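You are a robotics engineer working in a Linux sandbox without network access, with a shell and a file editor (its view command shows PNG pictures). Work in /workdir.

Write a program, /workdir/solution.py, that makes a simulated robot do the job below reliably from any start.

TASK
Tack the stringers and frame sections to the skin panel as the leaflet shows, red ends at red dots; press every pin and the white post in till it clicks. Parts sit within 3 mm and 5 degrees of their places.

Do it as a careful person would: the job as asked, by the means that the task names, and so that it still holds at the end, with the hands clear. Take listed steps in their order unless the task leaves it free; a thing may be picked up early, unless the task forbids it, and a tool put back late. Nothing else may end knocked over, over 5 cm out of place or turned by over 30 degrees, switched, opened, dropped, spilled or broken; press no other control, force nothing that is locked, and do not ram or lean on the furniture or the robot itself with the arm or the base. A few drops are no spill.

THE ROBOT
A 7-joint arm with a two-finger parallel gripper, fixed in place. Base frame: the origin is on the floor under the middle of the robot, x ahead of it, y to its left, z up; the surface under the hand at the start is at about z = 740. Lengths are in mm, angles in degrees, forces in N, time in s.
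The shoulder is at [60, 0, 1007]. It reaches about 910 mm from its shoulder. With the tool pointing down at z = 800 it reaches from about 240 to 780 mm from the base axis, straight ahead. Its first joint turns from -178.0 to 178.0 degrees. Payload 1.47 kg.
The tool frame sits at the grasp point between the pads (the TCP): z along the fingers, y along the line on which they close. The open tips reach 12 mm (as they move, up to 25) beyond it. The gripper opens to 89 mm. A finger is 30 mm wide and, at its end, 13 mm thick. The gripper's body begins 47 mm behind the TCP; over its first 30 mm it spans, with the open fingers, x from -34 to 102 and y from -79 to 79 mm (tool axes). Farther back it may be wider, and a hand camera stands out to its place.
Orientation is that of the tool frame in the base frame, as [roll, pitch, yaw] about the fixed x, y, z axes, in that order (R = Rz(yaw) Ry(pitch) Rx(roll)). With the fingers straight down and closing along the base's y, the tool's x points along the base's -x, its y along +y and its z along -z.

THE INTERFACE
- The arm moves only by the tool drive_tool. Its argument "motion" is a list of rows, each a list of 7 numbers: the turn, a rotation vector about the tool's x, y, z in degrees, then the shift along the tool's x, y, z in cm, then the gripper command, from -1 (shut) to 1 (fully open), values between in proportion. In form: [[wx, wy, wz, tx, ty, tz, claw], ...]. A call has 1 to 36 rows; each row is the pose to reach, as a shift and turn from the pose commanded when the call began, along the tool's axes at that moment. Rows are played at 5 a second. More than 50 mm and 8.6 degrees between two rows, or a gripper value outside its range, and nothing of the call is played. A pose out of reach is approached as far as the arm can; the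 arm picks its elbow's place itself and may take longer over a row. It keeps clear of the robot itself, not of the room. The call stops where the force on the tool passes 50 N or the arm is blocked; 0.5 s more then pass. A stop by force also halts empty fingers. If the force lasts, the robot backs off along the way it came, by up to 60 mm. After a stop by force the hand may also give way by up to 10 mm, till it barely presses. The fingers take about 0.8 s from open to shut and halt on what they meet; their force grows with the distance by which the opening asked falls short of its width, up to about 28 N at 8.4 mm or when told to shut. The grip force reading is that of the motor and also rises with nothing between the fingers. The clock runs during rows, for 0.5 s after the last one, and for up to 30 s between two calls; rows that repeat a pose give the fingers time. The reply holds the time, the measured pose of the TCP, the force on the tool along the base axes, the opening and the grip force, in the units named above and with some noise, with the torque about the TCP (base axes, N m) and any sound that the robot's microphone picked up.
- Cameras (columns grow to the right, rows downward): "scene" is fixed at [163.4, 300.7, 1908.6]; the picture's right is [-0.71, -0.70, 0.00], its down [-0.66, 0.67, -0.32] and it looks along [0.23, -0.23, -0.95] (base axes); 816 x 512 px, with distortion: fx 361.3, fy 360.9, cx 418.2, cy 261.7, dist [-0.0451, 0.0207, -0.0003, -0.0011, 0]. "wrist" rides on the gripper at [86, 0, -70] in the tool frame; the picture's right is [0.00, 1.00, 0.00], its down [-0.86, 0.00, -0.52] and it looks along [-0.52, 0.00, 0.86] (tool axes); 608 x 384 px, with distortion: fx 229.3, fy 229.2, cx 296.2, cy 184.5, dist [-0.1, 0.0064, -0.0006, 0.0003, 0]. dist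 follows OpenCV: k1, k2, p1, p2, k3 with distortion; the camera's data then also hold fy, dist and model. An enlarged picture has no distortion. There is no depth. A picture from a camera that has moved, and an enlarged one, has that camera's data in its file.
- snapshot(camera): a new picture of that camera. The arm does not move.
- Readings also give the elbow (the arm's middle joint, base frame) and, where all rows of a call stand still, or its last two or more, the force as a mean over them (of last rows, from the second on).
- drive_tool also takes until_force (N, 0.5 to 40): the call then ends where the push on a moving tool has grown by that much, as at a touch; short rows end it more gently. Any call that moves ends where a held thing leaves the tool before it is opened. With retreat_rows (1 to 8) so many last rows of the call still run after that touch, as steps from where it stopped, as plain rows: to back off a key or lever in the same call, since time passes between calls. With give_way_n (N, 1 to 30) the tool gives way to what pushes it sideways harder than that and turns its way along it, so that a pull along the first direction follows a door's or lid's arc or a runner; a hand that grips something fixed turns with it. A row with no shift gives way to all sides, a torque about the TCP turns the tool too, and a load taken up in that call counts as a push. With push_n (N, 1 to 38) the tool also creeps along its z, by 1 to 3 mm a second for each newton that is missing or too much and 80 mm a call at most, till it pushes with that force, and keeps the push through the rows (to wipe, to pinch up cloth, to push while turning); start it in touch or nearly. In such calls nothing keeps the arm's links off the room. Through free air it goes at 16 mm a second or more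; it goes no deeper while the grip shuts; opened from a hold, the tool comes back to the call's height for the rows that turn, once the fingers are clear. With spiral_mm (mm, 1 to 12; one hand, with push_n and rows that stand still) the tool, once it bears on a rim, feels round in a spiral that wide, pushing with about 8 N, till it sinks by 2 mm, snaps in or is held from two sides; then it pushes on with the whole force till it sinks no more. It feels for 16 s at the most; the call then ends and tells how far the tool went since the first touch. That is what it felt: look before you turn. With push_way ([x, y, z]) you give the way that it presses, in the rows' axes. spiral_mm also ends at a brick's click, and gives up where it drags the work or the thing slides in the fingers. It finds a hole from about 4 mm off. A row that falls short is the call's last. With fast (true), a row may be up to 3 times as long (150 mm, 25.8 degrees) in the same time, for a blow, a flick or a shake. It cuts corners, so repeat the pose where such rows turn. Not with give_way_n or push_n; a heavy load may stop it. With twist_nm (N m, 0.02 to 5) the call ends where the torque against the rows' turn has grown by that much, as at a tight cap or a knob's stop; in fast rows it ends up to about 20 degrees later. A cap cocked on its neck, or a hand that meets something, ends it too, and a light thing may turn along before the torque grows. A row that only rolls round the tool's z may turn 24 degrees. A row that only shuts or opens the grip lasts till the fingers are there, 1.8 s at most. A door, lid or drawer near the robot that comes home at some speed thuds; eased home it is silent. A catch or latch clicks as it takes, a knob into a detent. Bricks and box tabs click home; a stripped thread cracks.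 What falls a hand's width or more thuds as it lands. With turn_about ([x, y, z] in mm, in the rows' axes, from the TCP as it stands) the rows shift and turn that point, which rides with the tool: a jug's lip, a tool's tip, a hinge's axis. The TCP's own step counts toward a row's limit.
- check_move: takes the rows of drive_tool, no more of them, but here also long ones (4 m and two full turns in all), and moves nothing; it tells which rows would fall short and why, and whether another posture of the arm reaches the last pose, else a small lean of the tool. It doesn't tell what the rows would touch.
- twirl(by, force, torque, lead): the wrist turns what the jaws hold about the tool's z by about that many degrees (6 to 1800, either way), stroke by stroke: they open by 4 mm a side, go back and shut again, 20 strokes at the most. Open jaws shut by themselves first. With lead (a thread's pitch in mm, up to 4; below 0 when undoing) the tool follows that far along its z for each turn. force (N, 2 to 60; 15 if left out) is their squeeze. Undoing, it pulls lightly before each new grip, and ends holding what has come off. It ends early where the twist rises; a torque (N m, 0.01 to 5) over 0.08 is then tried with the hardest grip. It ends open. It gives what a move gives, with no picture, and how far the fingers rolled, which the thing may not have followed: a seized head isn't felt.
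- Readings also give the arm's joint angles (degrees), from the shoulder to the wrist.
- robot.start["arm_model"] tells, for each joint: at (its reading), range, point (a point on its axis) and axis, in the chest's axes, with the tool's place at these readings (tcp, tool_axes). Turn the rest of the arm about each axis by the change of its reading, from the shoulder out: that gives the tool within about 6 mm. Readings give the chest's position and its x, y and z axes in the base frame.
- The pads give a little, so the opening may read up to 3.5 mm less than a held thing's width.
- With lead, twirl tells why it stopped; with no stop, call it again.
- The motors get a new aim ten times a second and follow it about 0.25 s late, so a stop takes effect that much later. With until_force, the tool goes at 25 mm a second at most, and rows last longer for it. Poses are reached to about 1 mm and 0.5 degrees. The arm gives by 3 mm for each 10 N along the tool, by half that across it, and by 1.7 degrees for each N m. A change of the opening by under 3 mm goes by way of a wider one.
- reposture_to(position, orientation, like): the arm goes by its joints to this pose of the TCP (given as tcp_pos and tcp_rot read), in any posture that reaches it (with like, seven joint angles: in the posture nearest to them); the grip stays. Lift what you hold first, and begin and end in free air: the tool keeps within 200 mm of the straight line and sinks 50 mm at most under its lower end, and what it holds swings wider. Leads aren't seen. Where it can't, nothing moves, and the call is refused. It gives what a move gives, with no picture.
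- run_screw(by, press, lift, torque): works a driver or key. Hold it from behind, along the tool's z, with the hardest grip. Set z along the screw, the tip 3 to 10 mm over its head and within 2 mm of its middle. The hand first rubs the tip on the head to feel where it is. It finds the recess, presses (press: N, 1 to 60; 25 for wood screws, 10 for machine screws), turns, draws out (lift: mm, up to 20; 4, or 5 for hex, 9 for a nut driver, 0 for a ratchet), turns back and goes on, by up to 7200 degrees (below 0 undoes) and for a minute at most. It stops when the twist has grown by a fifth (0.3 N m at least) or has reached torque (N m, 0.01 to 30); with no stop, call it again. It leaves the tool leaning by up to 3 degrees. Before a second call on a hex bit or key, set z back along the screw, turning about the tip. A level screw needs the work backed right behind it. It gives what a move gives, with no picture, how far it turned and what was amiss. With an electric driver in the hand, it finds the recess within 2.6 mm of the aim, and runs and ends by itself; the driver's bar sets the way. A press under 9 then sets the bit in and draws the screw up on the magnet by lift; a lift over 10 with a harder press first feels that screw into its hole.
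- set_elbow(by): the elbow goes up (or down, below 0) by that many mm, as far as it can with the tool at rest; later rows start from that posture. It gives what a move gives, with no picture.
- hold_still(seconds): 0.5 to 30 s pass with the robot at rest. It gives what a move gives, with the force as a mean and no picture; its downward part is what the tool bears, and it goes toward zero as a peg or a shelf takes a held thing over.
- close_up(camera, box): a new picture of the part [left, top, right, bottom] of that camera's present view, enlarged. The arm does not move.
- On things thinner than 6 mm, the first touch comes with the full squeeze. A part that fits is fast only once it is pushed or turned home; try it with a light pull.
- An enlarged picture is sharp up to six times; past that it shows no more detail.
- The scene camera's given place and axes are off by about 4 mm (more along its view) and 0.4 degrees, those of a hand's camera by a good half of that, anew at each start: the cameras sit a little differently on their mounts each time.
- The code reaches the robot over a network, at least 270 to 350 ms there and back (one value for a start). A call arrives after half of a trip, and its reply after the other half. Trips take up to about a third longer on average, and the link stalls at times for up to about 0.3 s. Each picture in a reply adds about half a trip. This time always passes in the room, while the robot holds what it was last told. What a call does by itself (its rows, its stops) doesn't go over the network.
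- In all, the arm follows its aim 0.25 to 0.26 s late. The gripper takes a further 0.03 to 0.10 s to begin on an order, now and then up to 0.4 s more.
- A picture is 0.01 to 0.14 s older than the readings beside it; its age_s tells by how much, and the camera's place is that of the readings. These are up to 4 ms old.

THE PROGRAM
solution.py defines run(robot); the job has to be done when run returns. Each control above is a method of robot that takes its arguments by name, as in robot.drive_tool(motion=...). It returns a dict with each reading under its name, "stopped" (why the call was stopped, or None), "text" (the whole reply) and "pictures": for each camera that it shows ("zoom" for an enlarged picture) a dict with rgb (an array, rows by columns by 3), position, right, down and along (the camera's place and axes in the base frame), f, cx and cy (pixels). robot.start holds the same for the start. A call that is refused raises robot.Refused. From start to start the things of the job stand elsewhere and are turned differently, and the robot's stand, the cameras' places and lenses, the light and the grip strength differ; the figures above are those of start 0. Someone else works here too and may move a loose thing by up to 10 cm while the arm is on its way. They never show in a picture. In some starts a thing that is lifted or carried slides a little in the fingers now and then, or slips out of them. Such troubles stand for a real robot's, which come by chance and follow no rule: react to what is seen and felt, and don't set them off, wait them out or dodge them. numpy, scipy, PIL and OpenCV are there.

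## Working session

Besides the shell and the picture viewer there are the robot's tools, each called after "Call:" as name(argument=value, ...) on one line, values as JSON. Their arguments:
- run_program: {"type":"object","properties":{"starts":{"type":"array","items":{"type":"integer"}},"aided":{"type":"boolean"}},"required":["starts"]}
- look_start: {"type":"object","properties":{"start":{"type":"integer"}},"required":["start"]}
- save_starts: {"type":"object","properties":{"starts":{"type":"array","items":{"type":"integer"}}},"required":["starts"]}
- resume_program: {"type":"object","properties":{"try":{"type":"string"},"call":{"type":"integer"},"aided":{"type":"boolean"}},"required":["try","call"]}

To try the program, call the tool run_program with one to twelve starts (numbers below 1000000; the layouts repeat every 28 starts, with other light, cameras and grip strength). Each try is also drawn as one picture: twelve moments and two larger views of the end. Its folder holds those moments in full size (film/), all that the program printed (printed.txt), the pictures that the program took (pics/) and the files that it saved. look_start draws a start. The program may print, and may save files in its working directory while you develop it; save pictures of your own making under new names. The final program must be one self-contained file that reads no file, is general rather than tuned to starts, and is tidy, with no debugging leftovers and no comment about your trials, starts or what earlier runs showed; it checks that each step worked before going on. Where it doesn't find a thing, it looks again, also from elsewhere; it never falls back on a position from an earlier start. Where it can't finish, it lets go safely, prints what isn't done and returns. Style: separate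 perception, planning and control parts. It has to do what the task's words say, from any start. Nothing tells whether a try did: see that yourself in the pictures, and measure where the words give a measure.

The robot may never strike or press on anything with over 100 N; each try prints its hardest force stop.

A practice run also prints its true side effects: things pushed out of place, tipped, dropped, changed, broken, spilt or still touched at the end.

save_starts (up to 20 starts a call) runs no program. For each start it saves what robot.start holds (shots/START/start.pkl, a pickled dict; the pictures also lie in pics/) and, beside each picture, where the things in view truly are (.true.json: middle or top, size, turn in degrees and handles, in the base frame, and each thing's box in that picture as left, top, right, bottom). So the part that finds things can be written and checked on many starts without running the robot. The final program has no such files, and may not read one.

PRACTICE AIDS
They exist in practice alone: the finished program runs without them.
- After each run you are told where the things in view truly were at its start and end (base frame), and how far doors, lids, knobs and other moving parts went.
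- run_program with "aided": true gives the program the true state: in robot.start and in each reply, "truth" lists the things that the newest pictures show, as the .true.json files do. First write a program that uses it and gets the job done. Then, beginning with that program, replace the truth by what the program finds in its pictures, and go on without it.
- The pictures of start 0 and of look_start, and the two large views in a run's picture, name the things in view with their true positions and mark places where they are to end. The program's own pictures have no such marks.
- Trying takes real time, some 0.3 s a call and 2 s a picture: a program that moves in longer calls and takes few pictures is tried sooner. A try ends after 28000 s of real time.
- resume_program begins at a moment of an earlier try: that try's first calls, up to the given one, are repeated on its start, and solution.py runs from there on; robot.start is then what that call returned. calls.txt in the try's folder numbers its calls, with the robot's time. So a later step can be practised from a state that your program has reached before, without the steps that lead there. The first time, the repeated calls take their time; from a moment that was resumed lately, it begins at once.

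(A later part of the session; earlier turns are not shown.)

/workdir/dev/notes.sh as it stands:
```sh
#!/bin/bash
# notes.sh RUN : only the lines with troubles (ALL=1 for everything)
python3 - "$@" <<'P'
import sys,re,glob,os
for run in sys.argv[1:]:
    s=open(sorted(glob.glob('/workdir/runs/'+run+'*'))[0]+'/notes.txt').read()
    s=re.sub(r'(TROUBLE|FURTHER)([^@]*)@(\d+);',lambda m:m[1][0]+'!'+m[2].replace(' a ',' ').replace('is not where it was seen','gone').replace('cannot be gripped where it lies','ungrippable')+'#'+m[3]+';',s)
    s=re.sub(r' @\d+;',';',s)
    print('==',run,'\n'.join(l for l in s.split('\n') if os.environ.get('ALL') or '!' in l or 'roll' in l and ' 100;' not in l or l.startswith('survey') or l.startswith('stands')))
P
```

```bash
cd /workdir; cat src/45_paths.py src/60_arm.py; cat dev/x_chaos.py dev/show.py dev/util.py
```

```text
# ======================================================================================
# Planning: postures, paths and viewpoints
# ======================================================================================

JOINT_EFFORT = np.array([1.0, 1.0, 0.7, 0.7, 0.6, 0.6, 0.45])
FLOOR_ROOM = 0.6
LEAST_ROOM = 1.2


class Bench:
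    """What is known of the bench: the panel's pose and every part on it."""

    def __init__(self, panel=None):
        self.panel = panel
        self.leaflet = LEAFLET_ZONE
        self.wood = np.array([5.15, 0.09, 0.32])
        self.things = []
        self.misses = []
        self.failed_grips = []

    @property
    def top(self):
        return self.panel.p[2] + BENCH_Z if self.panel else NOMINAL_BENCH_HEIGHT

    def of(self, kind, placed=None):
        return [t for t in self.things if t.kind is kind and placed in (None, t.placed)]

    def bars(self, placed=None):
        return self.of(STRINGER, placed) + self.of(FRAME, placed)

    def loose(self):
        return [thing for thing in self.things if not thing.placed]

    def lacks(self, kind):
        """How many of a kind are still to be set."""
        return len(kind.places) - len(self.of(kind, placed=True))

    def may_lie(self, thing):
        """Whether a loose thing can be where it seems: only those in work get on the panel."""
        in_work = next(filter(self.lacks, ORDER), None)
        return thing.kind is in_work or self.level_under(thing.pose.p) == self.top

    def forget(self, *things):
        self.things = [other for other in self.things if other not in things]

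    def misses_at(self, thing, since=0):
        """How often a step has failed with a part from the spot where a thing lies."""
        return sum(np.linalg.norm((thing.pose.p - p)[:2]) < 15 for p in self.misses[since:])

    def level_under(self, points):
        """Height of the skin or the bench top, whichever is under each point."""
        on_skin = (abs(self.panel.local(points)[..., :2]) < PANEL_BASE.half[:2]).all(-1)
        return np.where(on_skin, self.panel.p[2], self.top)

    def lies_flat(self, pin):
        p = pin.pose.p
        middle, axis = pin.kind.lying(np.r_[p[:2], self.level_under(p)], pin.pose.axis)
        return np.linalg.norm(middle - p) < 0.3 and np.linalg.norm(axis - pin.pose.axis) < 0.01

    def nearest(self, kind, point, within):
        """The loose thing of a kind that is nearest to a point, or None."""
        def distance(thing):
            return np.linalg.norm(thing.pose.p - point)
        thing = min(self.of(kind, placed=False), key=distance, default=None)
        return thing if thing and distance(thing) < within else None

    def fixtures(self):
        """The fixed solids; fingertips may come as near to the skin as to the bench top."""
        dowels = [box((x - 3, x + 3), (y - 3, y + 3), (0, 11)) for x, y, _ in DOWELS]
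        base = PANEL_BASE.at(Pose((FLOOR_ROOM / 2 - LEAST_ROOM) * UP))
        easel = ([LEAFLET_ZONE] if self.leaflet is LEAFLET_ZONE
                 else [solid.at(self.leaflet.pose) for solid in EASEL])
        solids = [base] + easel + RACKS + SURROUNDINGS + dowels
        return [solid.at(self.panel) for solid in solids]

    def obstacles(self, without=()):
        if self.panel is None:
            unknown = box((-2000, 2000), (-2000, 2000), (0, self.top + 100))
            return Obstacles([unknown], -np.inf)
        loose = [s for thing in self.things if thing not in without for s in thing.solids]
        return Obstacles(self.fixtures() + loose, self.top)


class Planner:
    """Finds postures and joint paths that keep the arm clear of given obstacles."""

    def __init__(self, kinematics, obstacles, load=None):
        self.kin = kinematics
        self.obstacles = obstacles
        coarse = shell((-15, 15), (-58, 58), (-45, 25), 15)
        self.outline = np.vstack([HAND_POINTS, coarse] + ([] if load is None else [load]))

    def arm_clear(self, q):
        middles, radii = self.kin.spheres(q)
        room = (self.obstacles.distance(middles, beyond=100) - radii).min(1)
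        return (room > 8) & ~self.kin.folded_on_itself(q)

    def hand_room(self, pose):
        return self.obstacles.distance(pose(self.outline)).min()

    def posture(self, pose, near=None, then=(), pull=0.35):
        """The best (posture, cost) at a pose from which straight moves reach `then`."""
        q = self.kin.postures(pose)
        if not len(q):
            return None, np.inf
        cost = self.kin.strain(q)
        if near is not None:
            cost = cost + pull * np.linalg.norm((q - near) * JOINT_EFFORT, axis=1)
        best = np.argsort(cost)[::2][:40]
        q, cost = q[best], cost[best]
        cost[~self.arm_clear(q) | self.kin.doubtful(q)] = np.inf
        last = q
        for later in then:
            options = self.kin.postures(later)
            if not len(options) or cost.min() == np.inf:
                return None, np.inf
            change = abs(last[:, None] - options[None]).max(2)
            last = options[(change + 0.1 * self.kin.strain(options)).argmin(1)]
            cost = cost + 0.5 * self.kin.strain(last)
            cost[(change.min(1) > 32 * DEG) | ~self.arm_clear(last)] = np.inf
        return (q[cost.argmin()], cost.min()) if cost.min() < np.inf else (None, np.inf)

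    def hop_clear(self, a, b):
        """Whether a straight move of the joints is clear and keeps near the tool's line."""
        steps = int(abs((b - a) * JOINT_EFFORT).max() / (4 * DEG)) + 3
        t = np.linspace(0, 1, steps)[:, None]
        q = a + (b - a) * t
        *_, p, R = self.kin.links(q)
        if (np.linalg.norm(p - p[0] - (p[-1] - p[0]) * t, axis=1).max() > 130
                or p[:, 2].min() < min(p[0, 2], p[-1, 2]) - 30
                or p[:, 2].max() > max(p[0, 2], p[-1, 2]) + 60
                or not self.arm_clear(q[1:-1]).all()):
            return False
        room = [self.hand_room(Pose(*place)) for place in zip(p, R)]
        return min(room[1:-1]) >= min(14, room[0] - 1, room[-1] - 1)

    def path(self, a, b, depth=3):
        """Postures that lead from a to b, or None."""
        if self.hop_clear(a, b):
            return [b]
        if depth == 0:
            return None
        middle = (a + b) / 2
        start, end, halfway = self.kin.tool(a), self.kin.tool(b), self.kin.tool(middle)
        on_line = (start.p + end.p) / 2
        upright = turn_between(halfway.R[:, 2], -UP) @ halfway.R
        attempts = 0
        for lift, R, blend in itertools.product((0, 45, 100, 180), (halfway.R, upright), (0, 1)):
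            place = on_line + blend * (halfway.p - on_line) * [1, 1, 0] + lift * UP
            if self.hand_room(Pose(place, R)) < 25:
                continue
            via, _ = self.posture(Pose(place, R), middle, pull=3)
            if via is None or abs(via - middle).max() > 60 * DEG:
                continue
            first = self.path(a, via, depth - 1)
            second = first and self.path(via, b, depth - 1)
            if second:
                return first + second
            attempts += 1
            if attempts > depth:
                break
        return None

    def viewpoints(self, mount, target, distance, near, toward=UP, facings=None, slack=35 * DEG):
        """(pose, posture) pairs, best first, that see a target from about a given direction.

        The target appears somewhat above the picture's middle, clear of the fingers.
        """
        inward = unit((self.kin.shoulder - target) * [1, 1, 0])
        sight = mount.R @ unit([0, -0.3, 1])
        level = np.arctan2(-sight[0], sight[2])
        found = []
        for give in np.arange(0, slack + 0.01, 12 * DEG):
            back = unit(toward + inward * np.tan(give))
            if self.obstacles.distance(target + back * np.arange(100, distance, 15)[:, None]).min() < 8:
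                continue
            for facing in np.arange(12) * 30 * DEG if facings is None else facings:
                R = turn_between(UP, back) @ attitude(facing, level)
                pose = Pose(target + back * distance - R @ mount.p, R)
                q, cost = self.posture(pose, near)
                if q is not None and self.hand_room(pose) > 16:
                    found.append((cost + 2.5 * give, pose, q))
            if len(found) >= 3 and min(f[0] for f in found) < 2.5 * give + 1.2:
                break
        return [f[1:] for f in sorted(found, key=lambda f: f[0])]


# ======================================================================================
# Control: the arm, the gripper and the hand camera
# ======================================================================================

class Arm:
    """Moves the robot and keeps track of where it has been told to be."""

    def __init__(self, robot):
        self.robot = robot
        self.kin = Kinematics(robot.start)
        self.reading = robot.start
        self.aim = self.pose
        self.opening = self.gap
        self.heard = ""

    @property
    def pose(self):
        angles = Rotation.from_euler("xyz", self.reading["tcp_rot"], degrees=True)
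        return Pose(self.reading["tcp_pos"], angles.as_matrix())

    @property
    def joints(self):
        return np.radians(self.reading["joint angles"])

    @property
    def gap(self):
        return self.reading["finger_gap"]

    def _note(self, reply):
        self.reading = reply
        self.heard += str(reply.get("heard") or "")
        return reply["stopped"]

    def _rows(self, goal, step, opening):
        shift, twist = self.aim.offset(goal)
        count = int(max(np.linalg.norm(shift) / step, np.linalg.norm(twist) / (7 * DEG))) + 1
        count = min(count, 32)
        claw = float(np.clip((opening + 0.3) / 44.4 - 1, -1, 1)) if opening > 0 else -1.0
        return [[*(twist * t / DEG).tolist(), *(shift * t / 10).tolist(), claw]
                for t in np.arange(1, count + 1) / count]

    def slide(self, goal, step=30.0, opening=None, rest=0, **options):
        """Move the tool straight to a pose. Returns why it stopped early, or None."""
        if opening is not None:
            self.opening = opening
        rows = self._rows(goal, step, self.opening)
        stopped = self._note(self.robot.drive_tool(motion=rows + rows[-1:] * rest, **options))
        if "on the row's line" in str(stopped):
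            shift, twist = self.aim.offset(goal)
            share = self.aim.local(self.pose.p) @ shift / max(shift @ shift, 1e-6)
            self.aim = self.aim.nudged(min(share, 1) * np.r_[shift, twist])
        elif stopped or "push_n" in options or "out of reach" in self.reading["text"]:
            self.aim = self.pose
        else:
            self.aim = goal
        return stopped

    def settle(self):
        self._note(self.robot.hold_still(seconds=0.5))

    def grip(self, opening):
        self.slide(self.aim, opening=opening, rest=1)

    def hop(self, q, pose=None):
        """Go by the joints to a posture. Returns False if the robot refuses."""
        pose = pose or self.kin.tool(q)
        try:
            stopped = self._note(self.robot.reposture_to(
                position=pose.p.tolist(), like=np.degrees(q).tolist(),
                orientation=Rotation.from_matrix(pose.R).as_euler("xyz", degrees=True).tolist()))
        except self.robot.Refused:
            return False
        self.aim = self.pose if stopped else pose
        if stopped:
            raise Trouble(f"a move was stopped: {stopped}")
        return True

    def travel(self, planner, pose, q):
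        """Go through free air to a pose and posture. Returns whether the arm got there."""
        path = planner.path(self.joints, q) or []
        refusals = 0
        while path and refusals < 4:
            if abs(path[0] - self.joints).max() > 150 * DEG:
                path.insert(0, (self.joints + path[0]) / 2)
            elif self.hop(path[0], pose if len(path) == 1 else None):
                path.pop(0)
                if not path:
                    return True
            else:
                refusals += 1
                if abs(path[0] - self.joints).max() < 25 * DEG:
                    self.kin.refused.append(path[0])
                    break
                path.insert(0, (self.joints + path[0]) / 2)
        return False


class HandCamera:
    """Takes enlarged pictures with the wrist camera, placed by the tool's own readings."""

    def __init__(self, arm):
        self.arm = arm
        self.lens = arm.robot.start["pictures"]["wrist"]
        self.mount = arm.pose.inverse() @ View(self.lens).camera
        self.correction = Pose()

    def shoot(self, points):
        """A picture just wide enough for these points."""
        self.arm.settle()
        whole = View(self.lens)
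        whole.camera = self.arm.pose @ self.mount
        size = np.array(whole.rgb.shape[1::-1], float)
        seen = np.clip(whole.project(points), 0, size)
        low, high = seen.min(0), seen.max(0)
        half = size / 2 * np.clip(((high - low) / size).max(), 1 / 6, 1)
        middle = np.clip((low + high) / 2, half, size - half)
        corners = np.r_[np.ceil(middle - half), np.floor(middle + half)].astype(int)
        reply = self.arm.robot.close_up(camera="wrist", box=corners.tolist())
        picture = dict(reply["pictures"]["zoom"], position=whole.camera.p)
        return View(picture, self.correction, self.arm.pose, self.arm.gap)


CHAOS = dict(pin=0.4, bar=0.3)
_lift = Hand.lift
def lift(s, *a):
    _lift(s, *a)
    if not hasattr(s, 'rng'): s.rng = np.random.default_rng(int(abs(s.bench.panel.p[1]) * 1e5) + SEED)
    s.doom = s.rng.random() < CHAOS['bar' if isinstance(s.held.kind, BarKind) else 'pin'] and getattr(s, 'dooms', {}).get(s.held.kind, 0) < (1 if isinstance(s.held.kind, BarKind) or s.held.kind is POST else 3)
Hand.lift = lift
_travel = Arm.travel
def travel(s, planner, pose, q):
    h = JOB[0].hand
    if h.held is None or not getattr(h, 'doom', False): return _travel(s, planner, pose, q)
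    h.doom = False; h.dooms = getattr(h, 'dooms', {}); h.dooms[h.held.kind] = h.dooms.get(h.held.kind, 0) + 1
    path = planner.path(s.joints, q)
    if not path: return False
    path = [s.joints] + path; t = h.rng.uniform(0.05, 0.97) * (len(path) - 1); k = int(t)
    mid = path[k] + (t - k) * (path[k + 1] - path[k])
    for x in path[1:k + 1] + [mid]: s.hop(x)
    note('\nCHAOS', h.held.kind.name[:5], *h.bench.panel.local(s.pose.p).round().astype(int))
    way = unit((pose.p - s.pose.p) * [1, 1, 0]) * min(40, np.linalg.norm((pose.p - s.pose.p)[:2]))
    s.slide(s.aim.shifted(way), 14, s.gap + 22); s.grip(s.opening); s.grip(0)
    raise Trouble('chaos')
Arm.travel = travel
SEED = 0
import sys; sys.path.insert(0,'dev')
from lib import *; from util import *
# show.py RUN COLS SCALE n...  : pictures with the call numbers nearest (<=) to n, things drawn
KINDS={k.name:k for k in ORDER}
def things(v): return [Thing(KINDS[t[0]],Pose(t[1],t[2]),t[4] if len(t)>4 else 1,t[3]) for t in v.meta.get('things',[])]
def drawn(v,T):
    im=v.rgb.astype(np.uint8)[...,::-1].copy()
    for t in T:
        for s in t.solids:
            c=s.corners()
            if (v.camera.local(c)[:,2]>20).all(): cv2.polylines(im,[np.round(cv2.convexHull(v.project(c).astype(np.float32))*8).astype(np.int32)],True,(255,0,0) if t.placed else (255,0,255),1,cv2.LINE_AA,3)
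    return im
if __name__=='__main__':
    V,P,L=views(sys.argv[1]); cols=int(sys.argv[2]); sc=float(sys.argv[3]); ims=[]
    for a in sys.argv[4:]:
        lo,hi=(list(map(int,a.rstrip('r').split('-')))*2)[:2]
        for v in [v for v in V if lo<=v.n<=hi] or [[v for v in V if v.n<=hi][-1]]:
            im=drawn(v,[] if a.endswith('r') else things(v)); im=cv2.resize(im,(int(608*sc),int(384*sc)),interpolation=cv2.INTER_AREA); cv2.putText(im,str(v.n),(3,14),0,.5,(0,255,255),1); ims.append(im)
    cv2.imwrite('pics/a.png',stack([stack(ims[i:i+cols],True) for i in range(0,len(ims),cols)]))
import json,cv2,numpy as np,glob,pickle
def load(f):
    p=json.load(open(f[:-4]+'.json'))
    for k in ('position','right','down','along'): p[k]=np.array(p[k],float)
    p['rgb']=cv2.imread(f)[:,:,::-1].copy(); return p
def pics(run):
    d=sorted(glob.glob('/workdir/runs/'+run+'*'))[-1]
    return {f.split('/')[-1][:-4]:load(f) for f in sorted(glob.glob(d+'/pics/*.png'))}
from scipy.spatial.transform import Rotation as Rot
def cam(p,x=None):
    R=np.array([p['right'],p['down'],p['along']]).T; U,_,V=np.linalg.svd(R); R=U@V
    if x is None: return p['position'],R
    return p['position']+R@x[:3],R@Rot.from_rotvec(x[3:6]).as_matrix()
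def proj(p,X,x=None):
    c,R=cam(p,x); w=(np.asarray(X,float)-c)@R; a=w[...,0]/w[...,2]; b=w[...,1]/w[...,2]
    k=p.get('dist',[0,0]); r2=a*a+b*b; d=1+k[0]*r2+k[1]*r2*r2
    return np.stack([p['cx']-.25+p['f']*a*d,p['cy']-.25+p['f']*b*d],-1)
def plane(p,o,ea,eb,ra,rb,s,x=None,grid=10):
    A,B=np.meshgrid(np.arange(ra[0],ra[1],1/s),np.arange(rb[0],rb[1],1/s))
    X=np.array(o)+A[...,None]*np.array(ea)+B[...,None]*np.array(eb); uv=proj(p,X,x).astype(np.float32)
    im=cv2.remap(p['rgb'],uv[...,0],uv[...,1],cv2.INTER_CUBIC)[:,:,::-1].copy()
    if grid:
        for a in range(int(np.ceil(ra[0]/grid))*grid,int(ra[1]),grid):
            u=int(round((a-ra[0])*s)); im[::4,min(u,im.shape[1]-1)]=(255,0,0); cv2.putText(im,str(a),(u+1,10),0,.33,(255,0,255),1)
        for b in range(int(np.ceil(rb[0]/grid))*grid,int(rb[1]),grid):
            v=int(round((b-rb[0])*s)); im[min(v,im.shape[0]-1),::4]=(255,0,0); cv2.putText(im,str(b),(1,v-1),0,.33,(255,0,255),1)
    return im
def stack(ims,h=False):
    if h: H=max(i.shape[0] for i in ims); return np.hstack([cv2.copyMakeBorder(i,0,H-i.shape[0],0,4,0) for i in ims])
    W=max(i.shape[1] for i in ims); return np.vstack([cv2.copyMakeBorder(i,0,4,0,W-i.shape[1],0) for i in ims])
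def true_panel(s):
    from lib import Pose,rot_z
    T=json.load(open(f'/workdir/shots/{s}/pics/000_scene.true.json'))['things']+json.load(open(f'/workdir/shots/{s}/pics/000_wrist.true.json'))['things']
    fr=[t for t in T if t['name']=='frame section']
    a=np.radians(round((fr[0]['yaw']+90)/45)*45); R=rot_z(a)
    c=max((np.array(t['centre']) for t in fr),key=lambda c:c@R[:,1])
    return Pose(np.r_[(c+R@[-35.3,236,0])[:2],762.4],R)
def views(run):
    """list of (tag, View) of a logged run, panel, log"""
    from lib import Pose,View
    d=sorted(glob.glob('/workdir/runs/'+run+'*'))[0]; L=json.load(open(d+'/log.json'))
    C=Pose(*L['corr']) if 'corr' in L else None; out=[]
    fs=sorted(glob.glob(d+'/pics/*zoom.png'),key=lambda f:int(f.split('/')[-1].split('_')[0]))
    for f,m in zip(fs,[p for p in L['pics'] if p['tag']!='truth']):
        T=Pose(m['pos'],Rot.from_euler('xyz',m['rot'],degrees=True).as_matrix()); v=View(dict(load(f),position=T(L.get('mount',[85.66,0,-70.25]))),C,T,m['gap']); v.tag=m['tag']; v.file=f; v.n=m['n']; v.meta=m; out.append(v)
    return out,(Pose(*L['panel']) if 'panel' in L else None),L
def true_pin(t):
    from lib import pose_along,heading,DEG,GOLD,BLACK,POST,UP
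    k=GOLD if 'gold' in t['name'] else BLACK if 'black' in t['name'] else POST
    tl=t['tilt']*DEG
    return k,pose_along(np.array(t['centre'])+[0,0,.2],heading(np.float64((t['yaw']+90)*DEG))*np.sin(tl)-UP*np.cos(tl))
```

```bash
cd /workdir; python3 dev/show.py 049_start28 3 0.62 1066-1080 1290-1300 1490-1500 && cp pics/a.png pics/b.png; python3 dev/show.py 049_start39 3 0.62 606-612 945-975 && cp pics/a.png pics/c.png;  python3 dev/show.py 049_start35 3 0.62 815-835 1195-1220; dev/notes.sh 049_start33 049_start30 | cut -c1-250
```

```text
== 049_start33 survey s2 g6 f2 b6 w1; 
CHAOS strin -16 36 88; T! chaos #94; F! stringer has left the fingers #96; 
strin -4 47 11 roll -65.6 pitch 0.0 109; rock; 
gold  -87 504 -16 85 D 0.0 0.7 26; grip 14.6; T! gold pin has left the fingers #211; 
gold  -99 278 -16 89 D 0.0 1.7 26; grip 14.2; T! move was stopped: the held thing left the tool; the commanded pose is now the measured one #295; F! gold pin has left the fingers #297; 
CHAOS gold  40 366 48; T! chaos #359; F! gold pin has left the fingers #361; 
CHAOS gold  11 308 62; T! chaos #388; F! gold pin has left the fingers #390; 
CHAOS gold  -8 278 88; T! chaos #416; F! gold pin has left the fingers #417; 
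CHAOS black 105 -37 128; T! chaos #714; F! black pin has left the fingers #715; 
CHAOS black -183 -113 67; T! chaos #743; F! black pin has left the fingers #745; 
CHAOS black 7 30 103; T! chaos #797; F! black pin has left the fingers #798; 
black 18 11 6 68 S 0.3 1.0 26; grip 14.0; T! move was stopped: the held thing left the tool; the commanded pose is now the measured one #822; F! black pin has left the fingers #824; 
black 40 -257 -16 78 D 0.3 1.3 26; grip 14.4; T! black pin has left the fingers #929; 
black -9 -3 6 60 S 0.9 1.4 19; grip 11.4; T! black pin has left the fingers #1067; 
black -159 -105 -16 70 S 0.6 2.0 19; grip 11.6; T! move was stopped: the held thing left the tool; the commanded pose is now the measured one #1149; F! black pin has left the fingers #1150; 
CHAOS white 26 124 97; T! chaos #1222; F! white post has left the fingers #1223; T! white post gone #1234; T! white post gone #1243; T! white post gone #1257; 
survey s0 g0 f0 b0 w0; 
survey s0 g0 f0 b0 w1; T! white post gone #1332; T! white post gone #1344; 
survey s0 g0 f0 b0 w1; T! white post gone #1386; 
survey s0 g0 f0 b0 w0;
== 049_start30 survey s2 g6 f2 b6 w1; 
CHAOS gold  -76 68 95; T! chaos #293; F! gold pin has left the fingers #294; 
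survey s0 g1 f2 b7 w1; 
survey s0 g0 f2 b6 w1; 
survey s0 g0 f2 b6 w1; 
survey s0 g0 f2 b6 w1; 
survey s0 g0 f2 b6 w0;
```

View /workdir/pics/b.png

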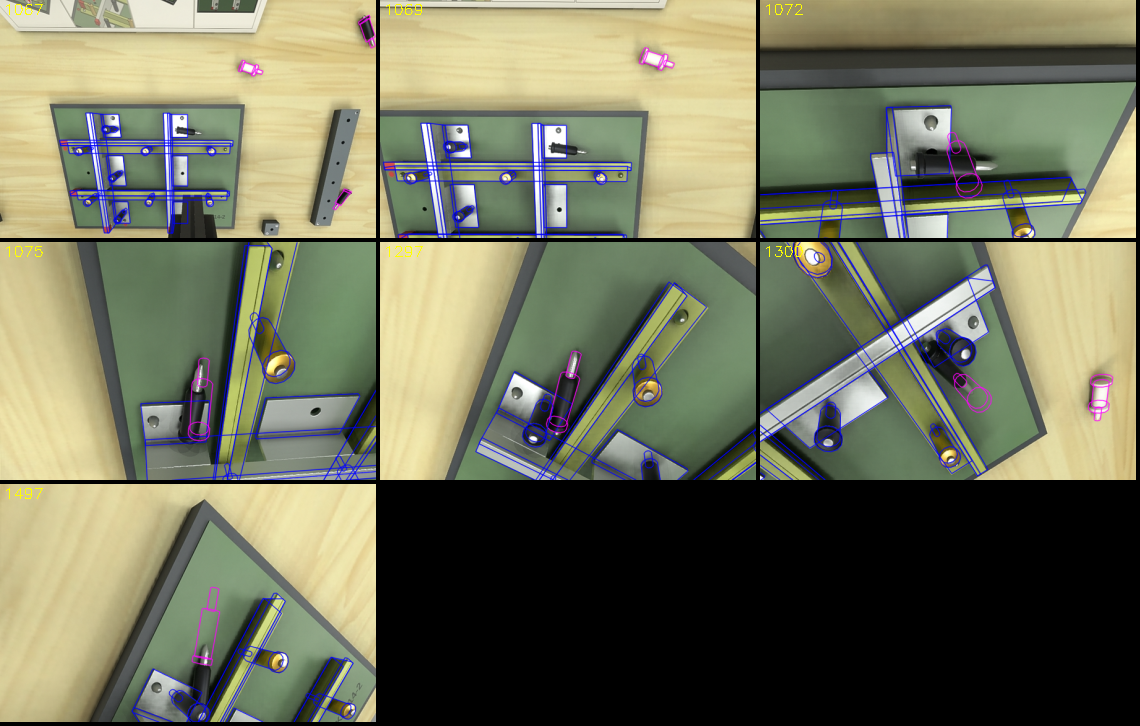

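View /workdir/pics/c.png

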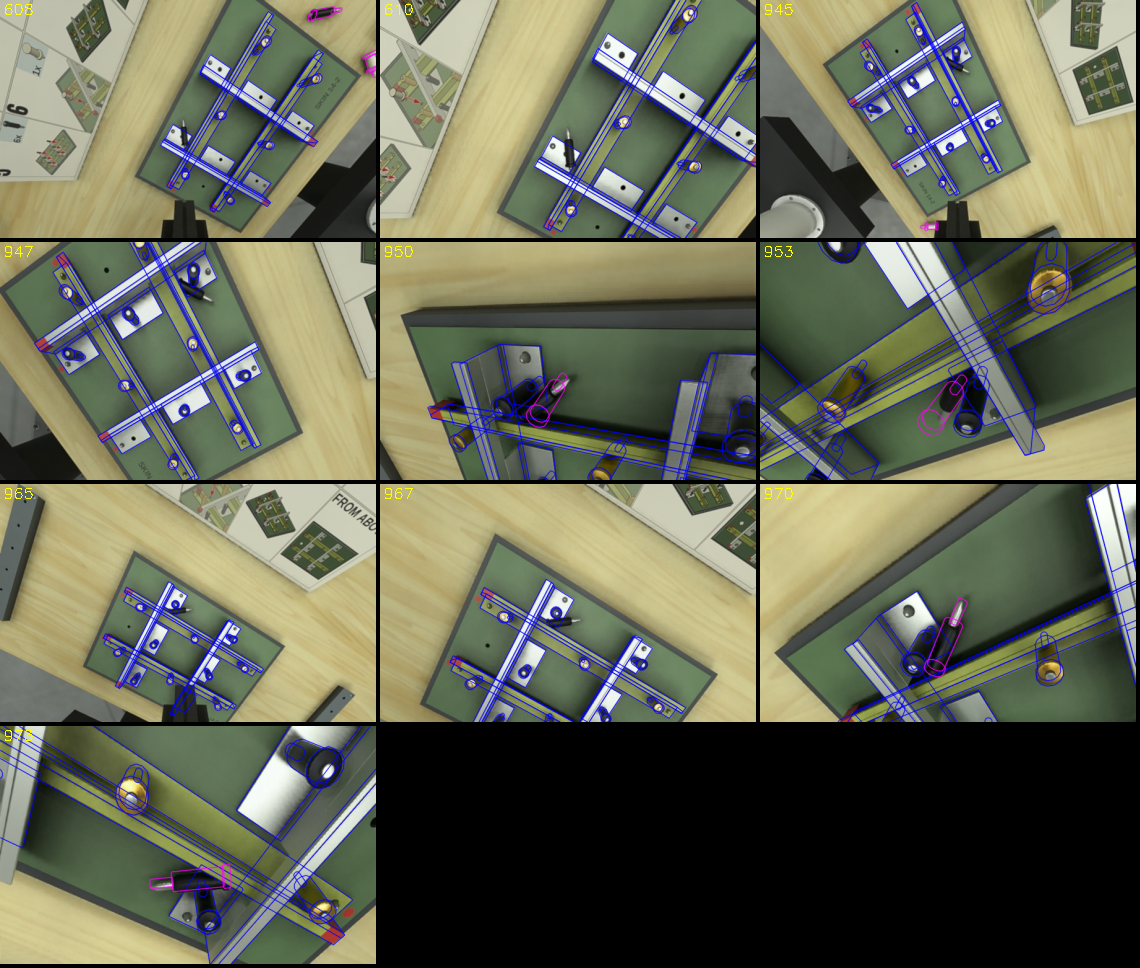

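View /workdir/pics/a.png

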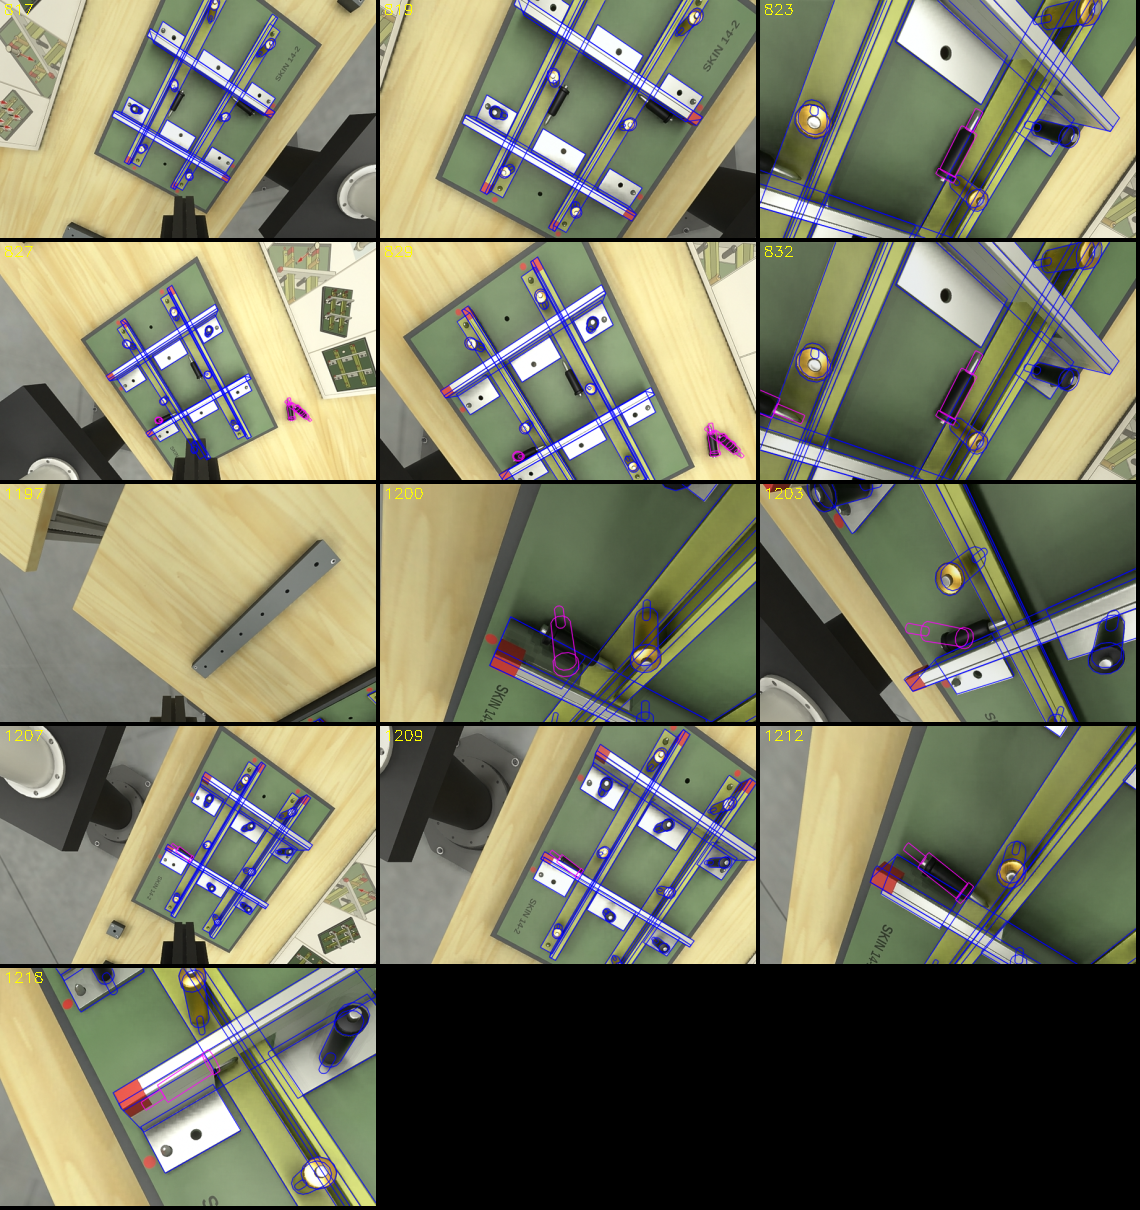

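```bash
cd /workdir; cat dev/drops.py; ls runs | tail -32; python3 dev/drops.py $(ls runs | grep -E '^(044|046|049)') 2>&1 | cut -c1-200 | head -120
```

```text
import sys,re; sys.path.insert(0,'dev')
from lib import *; from util import *
for d in sorted(sum([glob.glob(f'runs/{r}*') for r in sys.argv[1:]],[])):
    L=json.load(open(d+'/log.json'))
    if 'panel' not in L: continue
    P=Pose(*L['panel']); C=L['calls']
    held=False
    for i,c in enumerate(C):
        if c['finger_gap'] is None: continue
        prev=[x for x in C[:i] if x['finger_gap'] is not None][-1:] 
        if not prev: continue
        p=prev[0]
        left=(c['stopped'] or '').find('left the tool')>=0
        if left:
            tr=[x for x in L['pics'] if x['tag']=='truth' and x['n']>c['n']][:1]
            loose=[(np.linalg.norm(np.array(t['centre'][:2])-c['tcp_pos'][:2]),t) for t in (tr[0]['truth'] if tr else []) if ('pin' in t['name'] or 'post' in t['name']) and abs(t['centre'][2]-775)>1]
            g=max([j for j in range(i) if C[j]['finger_gap'] and C[j]['finger_gap']>p['finger_gap']+4])
            g=[x for x in C[g+1:] if x['finger_gap']][0]
            print(d[5:],c['n'],c['k'][:4],'dt',round(c['time']-g['time'],1),'grip',P.local(g['tcp_pos']).round().astype(int),'from',P.local(p['tcp_pos']).round().astype(int),'at',P.local(c['tcp_pos']).round().astype(int),'gap',p['finger_gap'],[ (t['name'][0],*P.local(t['centre']).round().astype(int).tolist()) for _,t in sorted(loose,key=lambda x:x[0])[:2]])
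042_start33
042_start6
042_start7
042_start8
043_start28
044_start1
044_start2
044_start4
044_start5
044_start6
044_start7
044_start8
044_start9
045_start6
046_start1
046_start10
046_start11
046_start12
046_start13
046_start3
046_start6
046_start8
047_start10
048_start1
049_start13
049_start28
049_start30
049_start33
049_start35
049_start37
049_start39
049_start8
044_start1 160 repo dt 1.4 grip [244 335  62] from [244 335  62] at [244 335  62] gap 8.3 [('g', 267, 345, -16), ('g', 126, 414, -16)]
044_start1 340 driv dt -20.2 grip [ 55 176  53] from [-51 279  63] at [-52 279  64] gap 0.0 [('g', -16, 431, -16), ('b', 172, -193, -16)]
044_start1 525 repo dt 1.0 grip [  36 -167  124] from [  36 -167  124] at [  36 -165  123] gap 0.1 [('b', -111, -293, -16), ('b', 236, -173, -16)]
044_start4 66 driv dt -17.5 grip [ 11 366 158] from [  9 248  63] at [ 10 249  64] gap 0.0 [('g', -4, 262, -16), ('g', -160, 176, -16)]
044_start4 147 repo dt 8.5 grip [-106  492    6] from [-36 311  80] at [ 34 133 101] gap 14.6 [('g', -4, 262, -16), ('g', 214, 185, -16)]
044_start4 730 driv dt -88.4 grip [ -30 -338  125] from [ -26 -259   60] at [ -26 -259   60] gap 0.0 []
046_start1 469 repo dt 1.2 grip [-67 278  61] from [-67 278  61] at [-67 279  61] gap 2.5 [('g', -33, 282, -16), ('b', 172, -193, -16)]
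046_start1 591 driv dt -17.6 grip [  85 -449  112] from [ 170 -188   59] at [ 170 -188   60] gap 0.0 [('b', 170, -191, -16), ('b', -2, -62, 71)]
046_start10 169 driv dt 1.6 grip [-182  348   58] from [-182  348   58] at [-181  348   58] gap 0.2 [('w', -122, -198, -13), ('b', -151, -237, -16)]
046_start10 539 repo dt -16.5 grip [-29 211 180] from [  4 187 123] at [  4 187 123] gap 0.0 [('b', 162, -180, -16), ('w', -122, -198, -13)]
046_start10 169 driv dt 1.6 grip [-182  348   58] from [-182  348   58] at [-181  348   58] gap 0.2 [('w', -122, -198, -13), ('b', -151, -237, -16)]
046_start10 539 repo dt -16.5 grip [-29 211 180] from [  4 187 123] at [  4 187 123] gap 0.0 [('b', 162, -180, -16), ('w', -122, -198, -13)]
046_start11 710 repo dt 5.8 grip [ 228 -239    4] from [ 228 -239   59] at [ 155 -261   66] gap 14.3 [('b', 363, -198, -16), ('b', 66, -474, -16)]
046_start11 841 repo dt 6.3 grip [-108 -491    4] from [-107 -492   60] at [-123 -480   59] gap 14.4 [('b', -130, -520, -16), ('b', 369, -192, -16)]
046_start11 710 repo dt 5.8 grip [ 228 -239    4] from [ 228 -239   59] at [ 155 -261   66] gap 14.3 [('b', 363, -198, -16), ('b', 66, -474, -16)]
046_start11 841 repo dt 6.3 grip [-108 -491    4] from [-107 -492   60] at [-123 -480   59] gap 14.4 [('b', -130, -520, -16), ('b', 369, -192, -16)]
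046_start12 463 repo dt 6.1 grip [ -47 -284    7] from [ -48 -284   62] at [  28 -159  115] gap 14.2 [('b', 28, -193, -16), ('b', -135, -198, -16)]
046_start12 540 driv dt -20.4 grip [-136 -175  110] from [-107  257   61] at [-107  257   61] gap 0.0 [('b', -9, 200, -16), ('b', 28, -193, -16)]
046_start12 463 repo dt 6.1 grip [ -47 -284    7] from [ -48 -284   62] at [  28 -159  115] gap 14.2 [('b', 28, -193, -16), ('b', -135, -198, -16)]
046_start12 540 driv dt -20.4 grip [-136 -175  110] from [-107  257   61] at [-107  257   61] gap 0.0 [('b', -9, 200, -16), ('b', 28, -193, -16)]
046_start3 168 repo dt 1.1 grip [202 275  59] from [202 275  59] at [202 275  59] gap 3.7 [('g', 238, 262, -16), ('g', 223, 364, -16)]
046_start3 759 driv dt -16.9 grip [  58 -271  110] from [  61 -260   63] at [  61 -260   63] gap 0.0 []
046_start6 124 repo dt 1.0 grip [ 33 252  97] from [ 33 252  97] at [ 34 252  97] gap 0.1 [('g', 57, 266, -16), ('g', -98, 420, -16)]
049_start13 1503 repo dt 6.2 grip [ 202 -485    5] from [ 202 -484   58] at [ 127 -346   70] gap 14.5 [('b', 195, -470, -16)]
049_start28 501 driv dt -19.2 grip [-10 232 105] from [ 32 265  60] at [ 33 265  61] gap 0.0 [('g', -48, 119, 74), ('g', -88, 418, -16)]
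049_start33 210 driv dt 4.3 grip [-112  499    6] from [-112  499    6] at [-113  498   59] gap 14.6 [('g', -88, 500, -16), ('g', -30, 496, -16)]
049_start33 211 driv dt -20.6 grip [-107  500  111] from [-113  498   59] at [-113  498   59] gap 0.0 [('g', -88, 500, -16), ('g', -30, 496, -16)]
049_start33 295 repo dt 5.1 grip [-123  270    6] from [-123  270   60] at [-123  270   60] gap 14.2 [('g', -118, 270, -16), ('g', -176, 95, -16)]
049_start33 822 repo dt 4.8 grip [12  0 26] from [11  1 83] at [11  0 82] gap 12.6 [('b', -20, 1, 6), ('b', -151, -111, -16)]
049_start33 931 driv dt -19.5 grip [ -12 -258  104] from [  14 -262   60] at [  15 -263   62] gap 0.0 [('b', -151, -111, -16), ('b', -62, 265, -16)]
049_start33 1069 driv dt -18.4 grip [-129  284   92] from [-67 263  60] at [-67 263  60] gap 0.0 [('b', -95, -166, 6)]
049_start33 1149 repo dt 6.8 grip [-162 -112    7] from [-161 -112   62] at [ -57 -186  107] gap 11.6 [('b', -95, -166, 6)]
049_start8 426 repo dt 6.5 grip [-72 245   4] from [-73 245  59] at [ 29 261  59] gap 13.9 [('g', -24, 257, -16), ('g', 156, 382, -16)]
049_start8 571 repo dt 6.4 grip [-104  472    6] from [-104  472   59] at [-53 228  80] gap 13.8 [('g', -49, 421, -16), ('b', -131, -352, -16)]
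049_start8 767 driv dt 1.6 grip [-157 -342   60] from [-157 -342   60] at [-157 -344   61] gap 0.1 [('b', 206, -396, -16), ('b', -78, 20, 7)]
049_start8 1033 driv dt 1.7 grip [ -66 -257   61] from [ -66 -257   61] at [ -66 -258   61] gap 0.1 [('b', 93, 7, 6)]
```

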